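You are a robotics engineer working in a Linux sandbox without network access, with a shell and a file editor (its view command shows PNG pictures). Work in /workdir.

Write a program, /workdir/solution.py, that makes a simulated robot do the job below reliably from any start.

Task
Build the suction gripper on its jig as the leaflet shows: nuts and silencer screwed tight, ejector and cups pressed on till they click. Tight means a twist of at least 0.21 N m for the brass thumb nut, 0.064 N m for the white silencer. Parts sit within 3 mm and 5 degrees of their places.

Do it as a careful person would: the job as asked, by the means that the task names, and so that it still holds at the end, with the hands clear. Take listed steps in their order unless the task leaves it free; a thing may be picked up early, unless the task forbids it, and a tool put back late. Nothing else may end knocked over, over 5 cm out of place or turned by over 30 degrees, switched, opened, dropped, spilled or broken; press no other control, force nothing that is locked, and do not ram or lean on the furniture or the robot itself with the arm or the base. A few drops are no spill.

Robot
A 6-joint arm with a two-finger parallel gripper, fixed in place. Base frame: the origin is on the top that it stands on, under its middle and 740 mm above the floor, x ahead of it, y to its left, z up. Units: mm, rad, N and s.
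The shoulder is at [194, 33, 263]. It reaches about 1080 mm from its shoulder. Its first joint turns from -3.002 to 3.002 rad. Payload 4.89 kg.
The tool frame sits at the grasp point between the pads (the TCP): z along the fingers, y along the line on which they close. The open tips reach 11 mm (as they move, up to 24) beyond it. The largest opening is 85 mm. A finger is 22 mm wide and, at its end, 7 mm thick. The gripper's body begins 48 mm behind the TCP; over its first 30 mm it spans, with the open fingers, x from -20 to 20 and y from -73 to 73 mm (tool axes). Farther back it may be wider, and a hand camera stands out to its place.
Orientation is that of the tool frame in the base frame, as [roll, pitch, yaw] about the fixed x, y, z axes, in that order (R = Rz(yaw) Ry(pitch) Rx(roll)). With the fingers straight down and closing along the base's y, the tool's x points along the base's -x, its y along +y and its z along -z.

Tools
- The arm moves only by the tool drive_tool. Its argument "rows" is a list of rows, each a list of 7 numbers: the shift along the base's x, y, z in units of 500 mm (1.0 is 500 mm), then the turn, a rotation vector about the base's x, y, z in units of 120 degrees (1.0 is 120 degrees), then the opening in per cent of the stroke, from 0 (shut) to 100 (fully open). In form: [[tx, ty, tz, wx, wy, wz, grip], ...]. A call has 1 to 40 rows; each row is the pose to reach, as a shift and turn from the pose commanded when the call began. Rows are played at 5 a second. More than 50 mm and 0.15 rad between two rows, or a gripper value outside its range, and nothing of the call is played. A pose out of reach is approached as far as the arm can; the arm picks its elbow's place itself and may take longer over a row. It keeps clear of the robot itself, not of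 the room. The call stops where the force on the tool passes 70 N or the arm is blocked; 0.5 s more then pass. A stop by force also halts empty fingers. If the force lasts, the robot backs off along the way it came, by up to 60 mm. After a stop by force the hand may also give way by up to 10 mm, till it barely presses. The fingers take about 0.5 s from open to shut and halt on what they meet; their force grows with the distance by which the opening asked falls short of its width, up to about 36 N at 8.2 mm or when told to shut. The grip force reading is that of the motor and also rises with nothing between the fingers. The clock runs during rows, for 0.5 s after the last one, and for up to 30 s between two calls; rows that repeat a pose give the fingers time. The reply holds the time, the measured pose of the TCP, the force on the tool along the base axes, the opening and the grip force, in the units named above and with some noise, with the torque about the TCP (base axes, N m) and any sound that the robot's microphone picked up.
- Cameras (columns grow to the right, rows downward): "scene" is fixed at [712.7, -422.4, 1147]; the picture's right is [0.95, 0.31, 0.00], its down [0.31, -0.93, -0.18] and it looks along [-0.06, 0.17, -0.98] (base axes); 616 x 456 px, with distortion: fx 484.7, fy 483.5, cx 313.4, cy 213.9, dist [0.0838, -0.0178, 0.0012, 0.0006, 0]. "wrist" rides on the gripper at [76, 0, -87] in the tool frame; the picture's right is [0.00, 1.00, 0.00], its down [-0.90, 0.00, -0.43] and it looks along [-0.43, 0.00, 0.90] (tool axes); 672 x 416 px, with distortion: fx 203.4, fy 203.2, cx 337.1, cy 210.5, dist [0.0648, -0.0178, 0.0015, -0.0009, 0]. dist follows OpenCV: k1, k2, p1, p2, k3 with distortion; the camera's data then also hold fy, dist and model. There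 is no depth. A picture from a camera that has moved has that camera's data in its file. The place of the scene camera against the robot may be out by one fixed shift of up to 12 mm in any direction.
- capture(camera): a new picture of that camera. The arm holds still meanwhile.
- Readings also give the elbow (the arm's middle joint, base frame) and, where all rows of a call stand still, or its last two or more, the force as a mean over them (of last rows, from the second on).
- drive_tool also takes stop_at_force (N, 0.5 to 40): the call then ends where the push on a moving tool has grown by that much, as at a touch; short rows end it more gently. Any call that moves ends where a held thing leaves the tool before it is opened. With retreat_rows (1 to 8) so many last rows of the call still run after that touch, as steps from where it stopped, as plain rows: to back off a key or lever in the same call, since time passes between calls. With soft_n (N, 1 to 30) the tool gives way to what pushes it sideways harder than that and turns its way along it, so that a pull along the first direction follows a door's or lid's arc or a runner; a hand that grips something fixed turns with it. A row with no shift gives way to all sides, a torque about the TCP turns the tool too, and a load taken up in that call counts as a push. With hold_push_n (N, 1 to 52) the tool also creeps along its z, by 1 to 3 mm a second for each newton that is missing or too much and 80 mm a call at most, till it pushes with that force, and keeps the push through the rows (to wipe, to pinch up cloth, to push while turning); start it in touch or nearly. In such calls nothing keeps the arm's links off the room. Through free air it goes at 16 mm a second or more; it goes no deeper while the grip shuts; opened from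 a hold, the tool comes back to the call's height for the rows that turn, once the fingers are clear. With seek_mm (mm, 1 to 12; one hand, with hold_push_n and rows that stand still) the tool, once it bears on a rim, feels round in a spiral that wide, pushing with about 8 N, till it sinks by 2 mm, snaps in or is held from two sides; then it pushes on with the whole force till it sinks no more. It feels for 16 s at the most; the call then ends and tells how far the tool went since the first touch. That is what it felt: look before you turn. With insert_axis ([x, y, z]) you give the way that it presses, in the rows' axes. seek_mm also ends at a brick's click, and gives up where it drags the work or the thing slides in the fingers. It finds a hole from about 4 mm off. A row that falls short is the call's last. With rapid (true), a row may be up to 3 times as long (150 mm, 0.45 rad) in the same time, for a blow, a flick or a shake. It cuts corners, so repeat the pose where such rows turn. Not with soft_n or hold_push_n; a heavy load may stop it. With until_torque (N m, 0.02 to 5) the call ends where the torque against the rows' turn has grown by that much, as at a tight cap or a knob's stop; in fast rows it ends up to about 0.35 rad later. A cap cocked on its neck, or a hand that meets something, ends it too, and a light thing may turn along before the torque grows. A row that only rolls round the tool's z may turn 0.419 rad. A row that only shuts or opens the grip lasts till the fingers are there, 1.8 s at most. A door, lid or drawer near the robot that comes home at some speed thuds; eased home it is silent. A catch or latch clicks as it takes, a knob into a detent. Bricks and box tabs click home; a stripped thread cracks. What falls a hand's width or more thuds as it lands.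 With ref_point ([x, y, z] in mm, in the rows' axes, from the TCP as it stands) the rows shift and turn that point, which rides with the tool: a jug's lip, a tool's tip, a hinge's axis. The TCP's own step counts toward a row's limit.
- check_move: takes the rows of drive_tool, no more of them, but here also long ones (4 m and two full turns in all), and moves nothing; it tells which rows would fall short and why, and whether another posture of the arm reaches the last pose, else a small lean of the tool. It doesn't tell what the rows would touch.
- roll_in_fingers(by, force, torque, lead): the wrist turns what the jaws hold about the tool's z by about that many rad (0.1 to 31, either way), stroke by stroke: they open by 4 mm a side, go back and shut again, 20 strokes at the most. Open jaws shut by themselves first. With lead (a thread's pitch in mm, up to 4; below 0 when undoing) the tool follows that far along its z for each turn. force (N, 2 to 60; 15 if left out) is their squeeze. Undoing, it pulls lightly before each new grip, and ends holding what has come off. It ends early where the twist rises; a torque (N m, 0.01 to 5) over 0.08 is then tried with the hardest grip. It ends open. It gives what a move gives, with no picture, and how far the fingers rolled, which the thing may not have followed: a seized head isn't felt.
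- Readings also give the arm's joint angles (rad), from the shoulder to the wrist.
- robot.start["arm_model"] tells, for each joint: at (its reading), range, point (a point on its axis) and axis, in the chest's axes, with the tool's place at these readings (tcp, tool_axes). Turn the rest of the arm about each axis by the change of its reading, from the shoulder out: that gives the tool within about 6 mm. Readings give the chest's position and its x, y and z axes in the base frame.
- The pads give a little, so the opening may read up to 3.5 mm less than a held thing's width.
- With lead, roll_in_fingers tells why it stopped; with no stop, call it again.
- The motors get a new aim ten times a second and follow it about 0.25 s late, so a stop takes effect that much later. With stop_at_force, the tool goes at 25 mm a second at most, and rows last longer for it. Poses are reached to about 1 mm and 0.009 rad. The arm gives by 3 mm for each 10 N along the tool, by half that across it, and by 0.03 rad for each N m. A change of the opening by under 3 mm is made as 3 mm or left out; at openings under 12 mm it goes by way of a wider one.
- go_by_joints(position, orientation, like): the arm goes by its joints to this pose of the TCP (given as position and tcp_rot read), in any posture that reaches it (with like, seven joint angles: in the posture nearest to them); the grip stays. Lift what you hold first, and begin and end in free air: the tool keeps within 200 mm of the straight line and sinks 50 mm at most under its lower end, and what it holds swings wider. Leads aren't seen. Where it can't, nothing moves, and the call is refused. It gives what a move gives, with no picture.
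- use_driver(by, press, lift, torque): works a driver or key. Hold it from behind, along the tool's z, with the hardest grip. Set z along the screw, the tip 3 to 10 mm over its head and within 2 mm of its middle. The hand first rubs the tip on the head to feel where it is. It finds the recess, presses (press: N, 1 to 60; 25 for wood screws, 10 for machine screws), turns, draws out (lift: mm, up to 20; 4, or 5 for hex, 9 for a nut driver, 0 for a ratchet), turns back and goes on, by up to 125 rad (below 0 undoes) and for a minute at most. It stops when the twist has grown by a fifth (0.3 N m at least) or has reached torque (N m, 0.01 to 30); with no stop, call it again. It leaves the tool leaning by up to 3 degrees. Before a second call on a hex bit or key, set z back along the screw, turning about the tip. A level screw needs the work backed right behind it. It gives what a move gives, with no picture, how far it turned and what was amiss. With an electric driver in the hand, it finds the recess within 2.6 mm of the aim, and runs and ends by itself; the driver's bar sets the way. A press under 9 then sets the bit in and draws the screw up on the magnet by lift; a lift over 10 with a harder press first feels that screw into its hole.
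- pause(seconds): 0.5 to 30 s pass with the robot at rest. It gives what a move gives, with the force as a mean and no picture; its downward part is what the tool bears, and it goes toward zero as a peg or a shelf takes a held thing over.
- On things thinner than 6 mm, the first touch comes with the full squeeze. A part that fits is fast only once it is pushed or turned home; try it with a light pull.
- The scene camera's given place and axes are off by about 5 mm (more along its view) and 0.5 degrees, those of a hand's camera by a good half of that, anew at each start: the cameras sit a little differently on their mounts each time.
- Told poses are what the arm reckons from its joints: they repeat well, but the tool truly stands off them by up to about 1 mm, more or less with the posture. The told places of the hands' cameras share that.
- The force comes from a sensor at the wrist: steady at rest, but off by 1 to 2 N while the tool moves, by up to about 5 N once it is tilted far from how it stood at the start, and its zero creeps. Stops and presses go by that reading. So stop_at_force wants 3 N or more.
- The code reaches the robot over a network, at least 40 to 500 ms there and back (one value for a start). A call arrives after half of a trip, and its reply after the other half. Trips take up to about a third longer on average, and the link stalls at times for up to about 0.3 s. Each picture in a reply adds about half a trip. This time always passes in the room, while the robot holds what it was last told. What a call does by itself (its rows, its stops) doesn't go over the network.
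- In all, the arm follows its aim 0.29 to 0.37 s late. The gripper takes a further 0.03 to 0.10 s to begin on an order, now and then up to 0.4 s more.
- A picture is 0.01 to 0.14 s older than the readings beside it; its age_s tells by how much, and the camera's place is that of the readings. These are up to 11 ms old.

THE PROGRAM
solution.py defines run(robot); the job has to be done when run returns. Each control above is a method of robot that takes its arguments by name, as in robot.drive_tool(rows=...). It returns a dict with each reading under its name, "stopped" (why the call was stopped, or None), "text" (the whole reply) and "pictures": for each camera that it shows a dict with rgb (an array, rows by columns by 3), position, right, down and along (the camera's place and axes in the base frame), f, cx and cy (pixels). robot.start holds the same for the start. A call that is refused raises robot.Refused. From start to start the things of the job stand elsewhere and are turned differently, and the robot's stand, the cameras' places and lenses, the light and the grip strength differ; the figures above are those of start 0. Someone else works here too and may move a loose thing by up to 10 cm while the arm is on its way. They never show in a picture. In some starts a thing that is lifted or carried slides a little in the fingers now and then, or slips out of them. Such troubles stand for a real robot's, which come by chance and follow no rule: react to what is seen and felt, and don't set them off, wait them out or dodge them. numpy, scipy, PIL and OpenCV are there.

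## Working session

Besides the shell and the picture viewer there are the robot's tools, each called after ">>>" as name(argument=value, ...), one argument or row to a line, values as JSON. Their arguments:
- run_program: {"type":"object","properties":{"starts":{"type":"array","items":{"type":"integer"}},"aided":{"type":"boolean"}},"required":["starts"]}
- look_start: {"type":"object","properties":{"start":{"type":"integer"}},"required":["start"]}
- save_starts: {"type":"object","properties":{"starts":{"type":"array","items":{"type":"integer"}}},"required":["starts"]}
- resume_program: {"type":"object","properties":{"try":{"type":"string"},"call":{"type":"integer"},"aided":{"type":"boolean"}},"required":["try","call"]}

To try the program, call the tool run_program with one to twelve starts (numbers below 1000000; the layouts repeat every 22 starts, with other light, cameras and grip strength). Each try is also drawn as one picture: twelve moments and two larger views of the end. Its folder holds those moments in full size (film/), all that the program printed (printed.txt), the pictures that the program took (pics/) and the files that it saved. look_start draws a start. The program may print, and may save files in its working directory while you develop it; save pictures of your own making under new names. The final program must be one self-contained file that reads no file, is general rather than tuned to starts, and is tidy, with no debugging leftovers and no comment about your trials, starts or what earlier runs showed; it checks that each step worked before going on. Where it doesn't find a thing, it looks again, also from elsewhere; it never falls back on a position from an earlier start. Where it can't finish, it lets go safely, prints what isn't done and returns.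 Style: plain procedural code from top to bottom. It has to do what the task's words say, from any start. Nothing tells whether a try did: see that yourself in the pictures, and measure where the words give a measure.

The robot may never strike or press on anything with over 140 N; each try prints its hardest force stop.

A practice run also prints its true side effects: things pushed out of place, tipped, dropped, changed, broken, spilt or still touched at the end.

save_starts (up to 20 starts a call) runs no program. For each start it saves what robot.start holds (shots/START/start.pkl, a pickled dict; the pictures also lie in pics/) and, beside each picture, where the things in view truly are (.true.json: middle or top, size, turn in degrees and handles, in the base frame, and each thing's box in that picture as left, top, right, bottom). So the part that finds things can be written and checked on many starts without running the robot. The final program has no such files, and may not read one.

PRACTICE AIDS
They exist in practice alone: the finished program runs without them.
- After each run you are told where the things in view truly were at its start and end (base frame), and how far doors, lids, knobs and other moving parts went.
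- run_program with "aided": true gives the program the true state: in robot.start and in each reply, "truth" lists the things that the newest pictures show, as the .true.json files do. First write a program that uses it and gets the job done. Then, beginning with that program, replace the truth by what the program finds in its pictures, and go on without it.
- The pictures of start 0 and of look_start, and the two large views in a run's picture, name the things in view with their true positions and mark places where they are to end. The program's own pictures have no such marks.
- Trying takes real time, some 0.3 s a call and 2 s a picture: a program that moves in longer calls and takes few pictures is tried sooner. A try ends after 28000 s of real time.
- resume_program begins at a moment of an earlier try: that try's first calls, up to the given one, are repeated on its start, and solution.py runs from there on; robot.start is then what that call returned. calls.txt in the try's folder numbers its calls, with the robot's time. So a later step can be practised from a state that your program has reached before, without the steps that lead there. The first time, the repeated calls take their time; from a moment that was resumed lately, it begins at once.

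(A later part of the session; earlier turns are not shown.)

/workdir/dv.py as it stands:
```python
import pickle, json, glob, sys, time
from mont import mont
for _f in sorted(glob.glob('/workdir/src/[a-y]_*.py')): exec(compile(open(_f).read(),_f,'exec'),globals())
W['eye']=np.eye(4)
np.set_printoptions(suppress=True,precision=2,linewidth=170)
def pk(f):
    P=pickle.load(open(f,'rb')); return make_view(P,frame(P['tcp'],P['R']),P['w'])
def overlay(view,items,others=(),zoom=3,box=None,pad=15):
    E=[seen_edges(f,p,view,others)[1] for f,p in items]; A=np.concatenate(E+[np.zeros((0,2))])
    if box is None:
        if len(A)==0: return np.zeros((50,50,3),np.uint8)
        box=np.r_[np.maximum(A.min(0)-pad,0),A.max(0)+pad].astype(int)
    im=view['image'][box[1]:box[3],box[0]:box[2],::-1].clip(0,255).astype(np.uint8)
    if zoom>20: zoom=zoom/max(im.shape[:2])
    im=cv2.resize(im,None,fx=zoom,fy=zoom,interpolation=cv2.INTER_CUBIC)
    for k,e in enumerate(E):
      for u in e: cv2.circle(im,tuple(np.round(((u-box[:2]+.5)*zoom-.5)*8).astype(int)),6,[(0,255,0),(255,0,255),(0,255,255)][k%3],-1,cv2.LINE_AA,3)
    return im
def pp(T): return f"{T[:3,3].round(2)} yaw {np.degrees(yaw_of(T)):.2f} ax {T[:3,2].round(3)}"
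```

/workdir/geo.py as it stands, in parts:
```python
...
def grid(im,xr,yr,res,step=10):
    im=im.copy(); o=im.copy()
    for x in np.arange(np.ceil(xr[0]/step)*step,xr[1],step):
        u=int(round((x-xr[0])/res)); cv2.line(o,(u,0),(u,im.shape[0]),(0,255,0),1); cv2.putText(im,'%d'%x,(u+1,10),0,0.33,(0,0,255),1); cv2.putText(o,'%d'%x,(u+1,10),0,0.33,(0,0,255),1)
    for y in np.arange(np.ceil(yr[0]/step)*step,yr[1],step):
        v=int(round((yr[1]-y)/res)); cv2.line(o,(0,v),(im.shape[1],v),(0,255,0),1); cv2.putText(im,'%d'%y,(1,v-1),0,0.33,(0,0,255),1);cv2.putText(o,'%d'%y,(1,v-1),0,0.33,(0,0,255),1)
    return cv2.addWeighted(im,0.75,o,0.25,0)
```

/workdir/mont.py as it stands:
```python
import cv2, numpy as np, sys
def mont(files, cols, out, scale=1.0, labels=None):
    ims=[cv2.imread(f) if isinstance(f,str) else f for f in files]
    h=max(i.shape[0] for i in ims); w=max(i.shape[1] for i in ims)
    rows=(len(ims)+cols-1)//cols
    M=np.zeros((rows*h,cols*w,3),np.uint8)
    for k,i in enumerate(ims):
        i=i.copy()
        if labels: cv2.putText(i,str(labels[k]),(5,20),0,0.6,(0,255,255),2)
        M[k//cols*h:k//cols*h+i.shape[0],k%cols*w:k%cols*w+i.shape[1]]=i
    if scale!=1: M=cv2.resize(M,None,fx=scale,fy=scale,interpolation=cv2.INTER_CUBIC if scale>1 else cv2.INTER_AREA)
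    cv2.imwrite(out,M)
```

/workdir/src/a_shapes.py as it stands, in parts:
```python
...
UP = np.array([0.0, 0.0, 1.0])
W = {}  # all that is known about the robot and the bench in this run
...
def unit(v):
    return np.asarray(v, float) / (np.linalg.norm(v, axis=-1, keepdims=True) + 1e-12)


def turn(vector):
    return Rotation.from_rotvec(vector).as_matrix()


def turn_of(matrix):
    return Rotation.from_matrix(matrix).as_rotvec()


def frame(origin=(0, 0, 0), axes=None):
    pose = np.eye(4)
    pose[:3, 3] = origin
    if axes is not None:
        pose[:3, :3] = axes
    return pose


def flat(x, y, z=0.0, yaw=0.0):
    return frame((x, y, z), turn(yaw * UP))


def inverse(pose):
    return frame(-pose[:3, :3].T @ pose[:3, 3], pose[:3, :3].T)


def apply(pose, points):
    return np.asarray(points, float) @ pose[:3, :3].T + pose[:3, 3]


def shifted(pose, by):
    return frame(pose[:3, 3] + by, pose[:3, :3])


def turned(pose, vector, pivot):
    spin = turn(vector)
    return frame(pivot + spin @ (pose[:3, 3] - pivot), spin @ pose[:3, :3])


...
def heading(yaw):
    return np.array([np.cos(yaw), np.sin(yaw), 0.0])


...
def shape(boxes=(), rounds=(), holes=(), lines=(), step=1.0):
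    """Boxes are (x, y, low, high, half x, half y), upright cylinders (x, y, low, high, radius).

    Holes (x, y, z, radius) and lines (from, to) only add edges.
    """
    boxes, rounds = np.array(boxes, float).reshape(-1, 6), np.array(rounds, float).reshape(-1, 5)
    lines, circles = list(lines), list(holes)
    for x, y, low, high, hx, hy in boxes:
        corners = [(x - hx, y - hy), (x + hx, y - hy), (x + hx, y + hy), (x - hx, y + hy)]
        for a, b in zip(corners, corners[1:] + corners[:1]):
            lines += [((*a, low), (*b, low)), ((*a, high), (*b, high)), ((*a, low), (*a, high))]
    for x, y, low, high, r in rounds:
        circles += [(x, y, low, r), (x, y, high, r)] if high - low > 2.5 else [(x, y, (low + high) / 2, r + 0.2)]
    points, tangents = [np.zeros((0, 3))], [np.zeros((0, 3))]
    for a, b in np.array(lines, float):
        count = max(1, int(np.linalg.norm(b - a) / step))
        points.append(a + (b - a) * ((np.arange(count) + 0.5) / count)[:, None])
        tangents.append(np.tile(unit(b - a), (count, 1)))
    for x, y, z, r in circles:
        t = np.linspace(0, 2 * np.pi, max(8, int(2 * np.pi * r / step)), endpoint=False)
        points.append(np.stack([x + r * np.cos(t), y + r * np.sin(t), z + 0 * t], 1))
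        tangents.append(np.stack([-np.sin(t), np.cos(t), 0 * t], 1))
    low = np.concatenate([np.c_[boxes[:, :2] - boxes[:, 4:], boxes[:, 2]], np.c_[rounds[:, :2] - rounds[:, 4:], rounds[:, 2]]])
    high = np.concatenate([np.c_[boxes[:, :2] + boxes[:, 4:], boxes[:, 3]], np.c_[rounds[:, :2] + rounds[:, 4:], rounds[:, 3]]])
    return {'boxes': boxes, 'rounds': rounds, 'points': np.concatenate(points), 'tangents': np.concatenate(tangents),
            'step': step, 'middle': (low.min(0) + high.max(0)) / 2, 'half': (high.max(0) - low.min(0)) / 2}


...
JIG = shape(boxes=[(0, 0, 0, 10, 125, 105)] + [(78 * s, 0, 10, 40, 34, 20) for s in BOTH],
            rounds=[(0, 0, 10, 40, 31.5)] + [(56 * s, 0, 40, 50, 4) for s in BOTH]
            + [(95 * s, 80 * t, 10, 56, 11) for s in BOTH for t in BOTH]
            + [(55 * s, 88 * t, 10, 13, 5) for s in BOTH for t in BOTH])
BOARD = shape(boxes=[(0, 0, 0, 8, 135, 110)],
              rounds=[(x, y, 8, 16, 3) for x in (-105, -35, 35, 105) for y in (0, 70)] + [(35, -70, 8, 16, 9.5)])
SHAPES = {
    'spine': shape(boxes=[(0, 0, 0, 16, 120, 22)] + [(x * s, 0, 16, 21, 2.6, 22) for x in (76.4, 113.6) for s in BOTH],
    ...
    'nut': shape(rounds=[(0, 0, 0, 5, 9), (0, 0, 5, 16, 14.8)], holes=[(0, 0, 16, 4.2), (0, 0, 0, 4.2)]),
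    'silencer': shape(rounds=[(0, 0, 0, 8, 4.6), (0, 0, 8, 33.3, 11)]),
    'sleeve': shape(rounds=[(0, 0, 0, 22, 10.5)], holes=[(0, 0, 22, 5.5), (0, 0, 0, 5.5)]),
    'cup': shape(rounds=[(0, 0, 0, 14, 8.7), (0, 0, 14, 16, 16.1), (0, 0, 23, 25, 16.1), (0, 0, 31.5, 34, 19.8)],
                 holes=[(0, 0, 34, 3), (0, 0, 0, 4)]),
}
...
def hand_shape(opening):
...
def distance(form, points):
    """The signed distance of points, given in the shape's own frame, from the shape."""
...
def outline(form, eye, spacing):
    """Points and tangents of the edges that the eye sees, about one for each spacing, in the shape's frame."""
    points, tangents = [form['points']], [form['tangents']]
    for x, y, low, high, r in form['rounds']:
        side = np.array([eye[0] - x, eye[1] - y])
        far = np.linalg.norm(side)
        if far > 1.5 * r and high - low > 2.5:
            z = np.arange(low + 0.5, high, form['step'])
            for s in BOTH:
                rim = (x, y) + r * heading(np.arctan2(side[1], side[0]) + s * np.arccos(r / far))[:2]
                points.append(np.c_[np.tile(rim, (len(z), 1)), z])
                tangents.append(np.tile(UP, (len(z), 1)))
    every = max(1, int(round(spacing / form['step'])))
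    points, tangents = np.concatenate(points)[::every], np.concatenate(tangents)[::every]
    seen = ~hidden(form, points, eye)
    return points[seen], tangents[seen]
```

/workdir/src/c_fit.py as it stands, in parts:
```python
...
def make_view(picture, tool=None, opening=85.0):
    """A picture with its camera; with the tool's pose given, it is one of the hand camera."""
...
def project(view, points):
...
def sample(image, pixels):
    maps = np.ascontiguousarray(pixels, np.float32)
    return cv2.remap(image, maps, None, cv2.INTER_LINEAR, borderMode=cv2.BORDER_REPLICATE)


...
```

View /workdir/v/a.png

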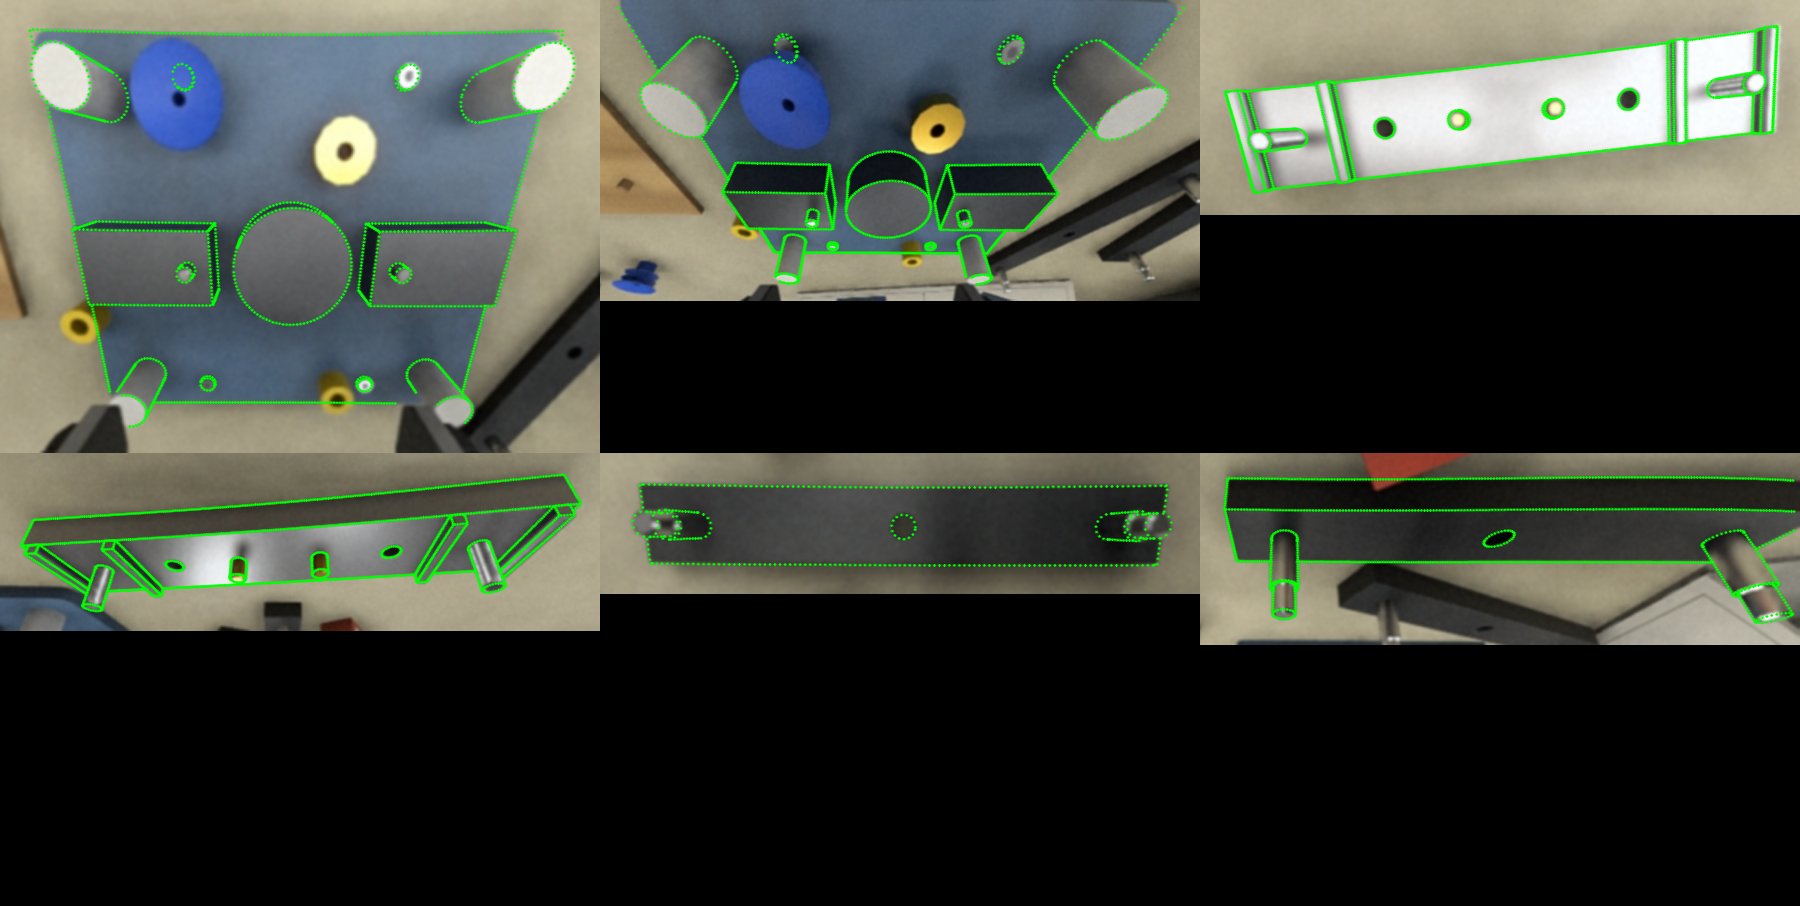

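View /workdir/v/b.png

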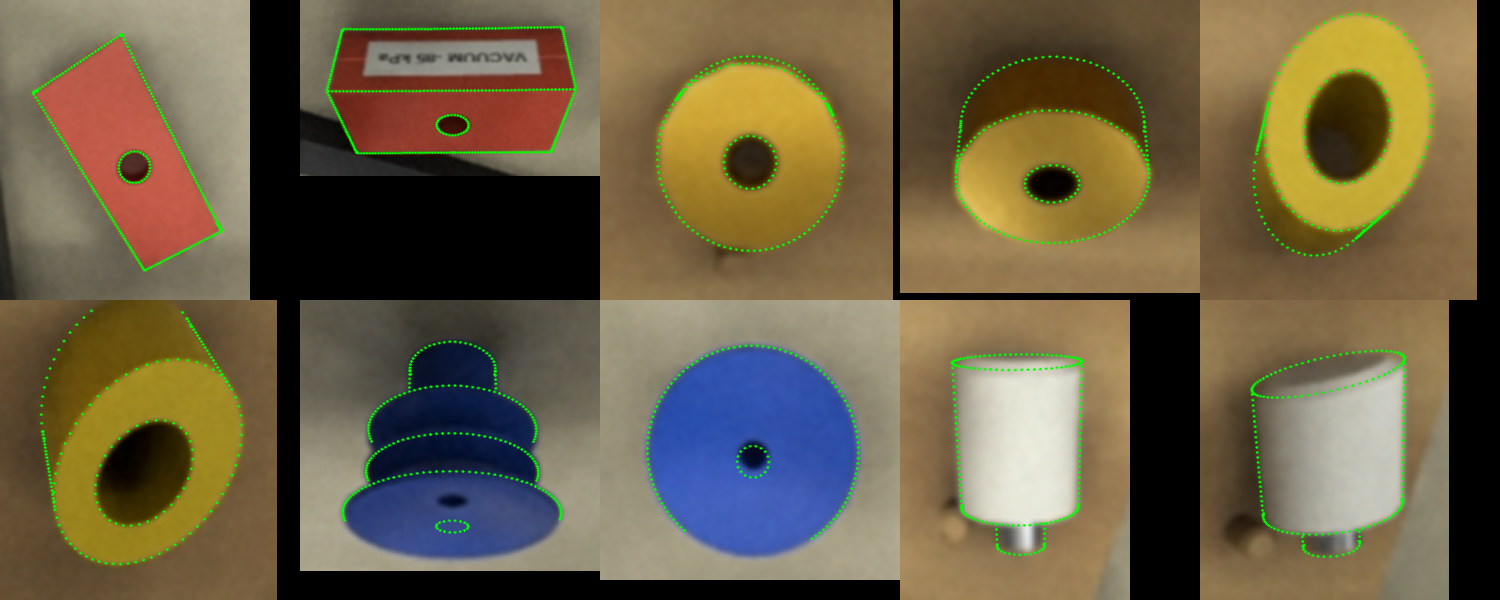

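```bash
cd /workdir; python3 - <<'E'
s=open('src/a_shapes.py').read()
s=s.replace("""        circles += [(x, y, low, r), (x, y, high, r)] if high - low > 2.5 else [(x, y, (low + high) / 2, r + 0.2)]""",
"""        circles += [(x, y, low, r), (x, y, high, r)] if high - low > 1 else [(x, y, (low + high) / 2, r)]""")
s=s.replace("high - low > 2.5:","high - low > 1:")
s=s.replace("shape(rounds=[(0, 0, 0, 8, 4.6), (0, 0, 8, 33.3, 11)])","shape(rounds=[(0, 0, 0, 8, 4.6), (0, 0, 8, 32.3, 11), (0, 0, 33.7, 34.2, 9.3)])")
s=s.replace("""shape(rounds=[(0, 0, 0, 14, 8.7), (0, 0, 14, 16, 16.1), (0, 0, 23, 25, 16.1), (0, 0, 31.5, 34, 19.8)],
                 holes=[(0, 0, 34, 3), (0, 0, 0, 4)]),""","""shape(rounds=[(0, 0, 0, 15, 8.7), (0, 0, 15, 15.5, 16.2), (0, 0, 23.5, 24, 16.2), (0, 0, 32.7, 33.2, 20)],
                 holes=[(0, 0, 0, 4)]),""")
s=s.replace("""SHAPES = {""","""STAND = shape(boxes=[(0, -30, 0, 100, 143, 178)], rounds=[(60, 0, 100, 330, 76), (-95, -160, 100, 900, 35)], step=20.0)
LEAFLET = shape(boxes=[(0, 2, 0, 297, 210, 2)])  # its frame stands on the lower edge of the face and leans with it
LEAFLET_ROOM = shape(boxes=[(0, 25, 0, 300, 213, 27)], step=20.0)
LEAFLET_LEAN = frame((0, 0, 2), turn((-0.49, 0, 0)))
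SHAPES = {""")
open('src/a_shapes.py','w').write(s)
E
cat > src/b_arm.py <<'E'
# ---------------------------------------------------------------- the arm

SHOULDER = np.array([60.0, 0.0, 263.0])  # where the first two axes cross
UPPER, FORE, SIDESTEP, WRIST, HAND = 425.0, 392.0, 134.0, 100.0, 242.0
JOINT_LOW = np.array([-2.9, -1.0, 0.07, -1.1, 0.35, -3.0])
JOINT_HIGH = np.array([2.9, 1.9, 2.78, 4.7, 2.8, 3.0])


class Trouble(Exception):
    """A step did not work out."""


def joints_for(pose):
    """The six joint angles for a pose of the tool, elbow up, or None where it is out of reach."""
    z = pose[:3, 2]
    wrist = pose[:3, 3] - HAND * z - SHOULDER
    out = np.hypot(wrist[0], wrist[1])
    if out < SIDESTEP + 5:
        return None
    base = np.arctan2(wrist[1], wrist[0]) - np.arcsin(SIDESTEP / out)
    ahead, left = heading(base), heading(base + np.pi / 2)
    link = unit(np.cross(z, left))
    reach = wrist - WRIST * link - SIDESTEP * left
    bend = (reach @ reach - UPPER ** 2 - FORE ** 2) / (2 * UPPER * FORE)
    if abs(bend) > 1:
        return None
    elbow = np.arccos(bend)
    lift = np.arctan2(reach @ ahead, reach[2]) - np.arctan2(FORE * np.sin(elbow), UPPER + FORE * bend)
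    return np.array([base, lift, elbow, lift + elbow - np.arctan2(-link[2], link @ ahead),
                     np.arccos(z @ left), np.arctan2(pose[:3, 1] @ link, -pose[:3, 0] @ link)])


def in_range(q):
    return q is not None and (q >= JOINT_LOW).all() and (q <= JOINT_HIGH).all()


def arm_at(q):
    """The tool's pose at these joint angles, and balls (centres, radii) that cover the arm."""
    ahead, left = heading(q[0]), heading(q[0] + np.pi / 2)
    elbow = SHOULDER + UPPER * (np.sin(q[1]) * ahead + np.cos(q[1]) * UP)
    wrist = elbow + FORE * (np.sin(q[1] + q[2]) * ahead + np.cos(q[1] + q[2]) * UP)
    dip = q[1] + q[2] - q[3]
    link = np.cos(dip) * ahead - np.sin(dip) * UP
    z = np.cos(q[4]) * left + np.sin(q[4]) * np.cross(left, link)
    x = -np.cos(q[5]) * link + np.sin(q[5]) * np.cross(link, z)
    neck = wrist + SIDESTEP * left + WRIST * link
    rods = [(SHOULDER + 138 * left, elbow + 138 * left, 52, 16), (SHOULDER + 100 * left, SHOULDER + 158 * left, 62, 3),
            (elbow + 7 * left, elbow + 150 * left, 60, 5), (elbow + 7 * left, wrist + 7 * left, 42, 14),
            (wrist - 15 * left, wrist + 134 * left, 45, 6), (neck - 115 * link, neck, 43, 5), (neck - 20 * z, neck + 60 * z, 42, 3)]
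    centres = np.concatenate([np.linspace(a, b, count) for a, b, _, count in rods])
    radii = np.concatenate([np.full(count, r) for _, _, r, count in rods])
    return frame(neck + HAND * z, np.stack([x, np.cross(z, x), z], 1)), centres, radii


def fixtures():
    return [(form, W[name]) for name, form in (('jig', JIG), ('board', BOARD)) if name in W]


def scenery(but=None):
    """The jig, the board and the parts on the bench, as (shape, pose) pairs."""
    return fixtures() + [(SHAPES[t['kind']], t['pose']) for t in W['things'] if t is not but and t is not W['held']]


def room(but=None):
    leaflet = [(LEAFLET_ROOM, W['leaflet'] @ LEAFLET_LEAN)] if 'leaflet' in W else []
    return scenery(but) + leaflet + [(STAND, np.eye(4))]


def gap(points, others, radii=0.0, enough=25.0):
    """The least distance, up to enough, of balls at these points from the (shape, pose) pairs."""
    radii, best = np.broadcast_to(radii, len(points)), enough
    for form, pose in others:
        local = (points - pose[:3, 3]) @ pose[:3, :3]
        near = (np.abs(local - form['middle']) - form['half']).max(1) - radii < best
        if near.any():
            best = min(best, (distance(form, local[near]) - radii[near]).min())
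    return best


def arm_gap(pose, others):
    """The room that the arm's links have at this pose of the tool; very little where it is out of reach."""
    q = joints_for(pose)
    if not in_range(q):
        return -1000.0
    _, centres, radii = arm_at(q)
    return min(gap(centres[19:], others, radii[19:], 40.0), (centres[:, 2] - radii).min(),
               gap(centres[:19], [o for o in others if o[0] is not STAND], radii[:19], 40.0))


def hand_points(opening):
    """Points on the hand and on what it holds, in the tool's frame."""
    points = hand_shape(opening)['points']
    if W['held'] is not None:
        points = np.concatenate([points, apply(W['in_hand'], SHAPES[W['held']['kind']]['points'][::4])])
    return points


def note_reply(reply):
    W['reply'] = reply
    W['tool'] = frame(reply['position'], Rotation.from_euler('xyz', reply['tcp_rot']).as_matrix())
    W['opening'] = float(np.clip(reply['grip_width'], 0, 85))
    return reply


def drive(poses, **options):
    """Plays the poses as rows. W['aim'] follows the pose that the robot has been told."""
    for first in range(0, len(poses), 40):
        aim, part = W['aim'], poses[first:first + 40]
        rows = [np.r_[(p[:3, 3] - aim[:3, 3]) / 500, turn_of(p[:3, :3] @ aim[:3, :3].T) / np.radians(120),
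                      np.clip(W['grip'] / 0.85, 0, 100)].tolist() for p in part]
        reply = note_reply(W['robot'].drive_tool(rows=rows, **options))
        off = inverse(part[-1]) @ W['tool']
        astray = np.abs(off[:3, 3]).max() > 1.2 or np.abs(turn_of(off[:3, :3])).max() > 0.011
        W['aim'] = W['tool'] if reply['stopped'] or astray else part[-1]
        if reply['stopped']:
            break
    return reply


def straight(start, end, step=45.0):
    shift, spin = end[:3, 3] - start[:3, 3], turn_of(end[:3, :3] @ start[:3, :3].T)
    count = int(np.ceil(max(np.linalg.norm(shift) / step, np.linalg.norm(spin) / 0.13, 1)))
    return [frame(start[:3, 3] + shift * k / count, turn(spin * k / count) @ start[:3, :3]) for k in range(1, count + 1)]


def move(goal, step=45.0, **options):
    return drive(straight(W['aim'], goal, step), **options)


def set_grip(opening):
    W['grip'] = opening
    return drive([W['aim']] * 3)


def settle(goal):
    """Goes to a pose nearby and trims off what the motors' coarse steps leave."""
    move(goal)
    for _ in range(3):
        off, spin = goal[:3, 3] - W['tool'][:3, 3], turn_of(goal[:3, :3] @ W['tool'][:3, :3].T)
        if np.linalg.norm(off[:2]) < 0.55 and abs(off[2]) < 1 and np.abs(spin).max() < 0.0065:
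            break
        move(shifted(turned(W['aim'], 0.7 * spin, W['aim'][:3, 3]), 0.7 * off))


def swept(start, end):
    """Rows from one pose to another with all joints turning evenly."""
    a, b = joints_for(start), joints_for(end)
    fine = [arm_at(q)[0] for q in np.linspace(a, b, 3 + int(np.abs(b - a).max() / 0.015))]
    rows = [start]
    for last, pose in zip(fine, fine[1:]):
        step = inverse(rows[-1]) @ pose
        if np.linalg.norm(step[:3, 3]) > 47 or np.trace(step[:3, :3]) < 1 + 2 * np.cos(0.14):
            rows.append(last)
    return rows[1:] + [end]


def raised(pose, height):
    """The pose lifted to that height, drawn in or pushed out as far as reaching it takes."""
    high = shifted(pose, max(0, height - pose[2, 3]) * UP)
    outward = unit((pose[:3, 3] - SHOULDER) * (1, 1, 0))
    for by in (0, -15, 15, -30, 30, -60, 60, -100, 100, -150):
        if in_range(joints_for(shifted(high, by * outward))):
            return shifted(high, by * outward)
    return pose


def route(start, goal, opening):
    """Rows that lead clear of everything known: up, across and down, as low as that can be done."""
    points, others, best = hand_points(opening), room(), (-np.inf, None)
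    low = max(start[2, 3], goal[2, 3]) if W['held'] is None else 0
    if joints_for(start) is None or joints_for(goal) is None:
        return None
    for height in [0] + [h for h in (70, 100, 130, 160, 200, 260, 330, 400) if h > low]:
        a, b = raised(start, height), raised(goal, height)
        across = swept(a, b)
        least = 12.0
        for pose in [a] + [p for one, two in zip([a] + across, across) for p in straight(one, two, 25.0)]:
            hand = apply(pose, points)
            reach = arm_gap(pose, others)
            least = min(least, gap(hand, others, enough=12.0), hand[:, 2].min(), 12.0 if reach == -1000 else reach + 4)
            if least < best[0]:
                break
        if least > best[0] + 1:
            best = least, [p for p in straight(start, a) if a[2, 3] > start[2, 3]] + across + straight(b, goal)
        if least >= 11:
            break
    return best[1] if best[0] > 2 else None


def travel(goal, opening=None):
    """Takes the tool to a pose in free air; empty fingers go to the given opening on the way."""
    rows = route(W['aim'], goal, max(W['opening'], opening or 0))
    if rows is None:
        raise Trouble('there is no clear way for the arm')
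    if opening is not None and W['held'] is None:
        if opening > W['opening'] + 1 and len(rows) > 3:
            drive(rows[:2])
            rows = rows[2:]
        W['grip'] = opening
    stopped = drive(rows)['stopped']
    if stopped:
        raise Trouble('the arm was stopped on its way: ' + stopped)
    if W['aim'] is not rows[-1]:
        move(goal)


def look():
    """A picture from the hand camera, once the arm is at rest."""
    drive([W['aim']])
    return make_view(W['robot'].capture(camera='wrist')['pictures']['wrist'], W['tool'], W['opening'])


E
cat > t2.py <<'E'
from dv import *
import kin
rng=np.random.default_rng(0)
for i in range(5):
    q=rng.uniform(JOINT_LOW,JOINT_HIGH)*[.3,.5,.7,.6,1,1]; T=arm_at(q)[0]; print(q,joints_for(T))
print(joints_for(frame([287.6, -361.1, 270.4],Rotation.from_euler('xyz',[-3.14, 0.001, -3.14]).as_matrix())))
print(joints_for(frame([560.9, -468.8, 80.3],Rotation.from_euler('xyz',[-3.141, -0.002, -2.142]).as_matrix())))
W['eye']=frame([1.35,1.17,1.73],turn(np.array([-0.19,0.35,-0.46])/100))
V=[pk(f'runs/003_start4/leaf{i}.pkl') for i in range(12)]
T0=flat(458,5,0,np.radians(7))@flat(0,-96)@LEAFLET_LEAN
for ii in ([1,2,3],[5,6,7],[9,10,11]):
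    T,s=fit(LEAFLET,T0,[V[i] for i in ii],LOOSE,spreads=(10,8,6)+COARSE); print(pp(T),s,np.degrees(np.arccos(T[2,2])))
T,s=fit(LEAFLET,T0,V[1:4],LOOSE,spreads=(10,8,6)+COARSE)
xr,yr=(-220,220),(-10,310)
import geo
def ortho(v):
    xs=np.arange(xr[0],xr[1],.5); ys=np.arange(yr[1],yr[0],-.5)
    X=apply(T,np.stack(np.broadcast_arrays(xs[None],0,ys[:,None]),-1))
    return geo.grid(sample(v['image'],project(v,X))[...,::-1].clip(0,255).astype(np.uint8),xr,yr,.5,20)
mont([ortho(V[1]),ortho(V[2])],2,'v/a.png')
E
python3 t2.py
```

```text
[ 0.24 -0.11  0.13 -0.6   2.34  2.48] [ 0.24 -0.11  0.13 -0.6   2.34  2.48]
[ 0.19  0.56  1.08  2.59  2.35 -2.98] [ 0.19  0.56  1.08  2.59  2.35 -2.98]
[ 0.62 -0.45  1.43 -0.05  2.46  0.25] [ 0.62 -0.45  1.43 -0.05  2.46  0.25]
[-0.35  0.11  0.1  -0.23  1.99  0.88] [-0.35  0.11  0.1  -0.23  1.99  0.88]
[0.2  0.06 1.94 2.75 2.03 0.9 ] [0.2  0.06 1.94 2.75 2.03 0.9 ]
[-1.33 -0.11  2.14  2.03  1.57 -1.33]
[-0.95  0.72  1.58  2.3   1.57 -1.95]
[470.05 -91.24  10.52] yaw 7.59 ax [-0.07  0.5   0.86] 0.5992961382921121 30.500830236179457
[473.39 -92.09   6.39] yaw 7.59 ax [-0.07  0.5   0.86] 0.42621865606885934 30.2241629394776
[467.41 -90.43   0.99] yaw 6.80 ax [-0.07  0.45  0.89] 0.3051725887207469 27.142139286510456
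```

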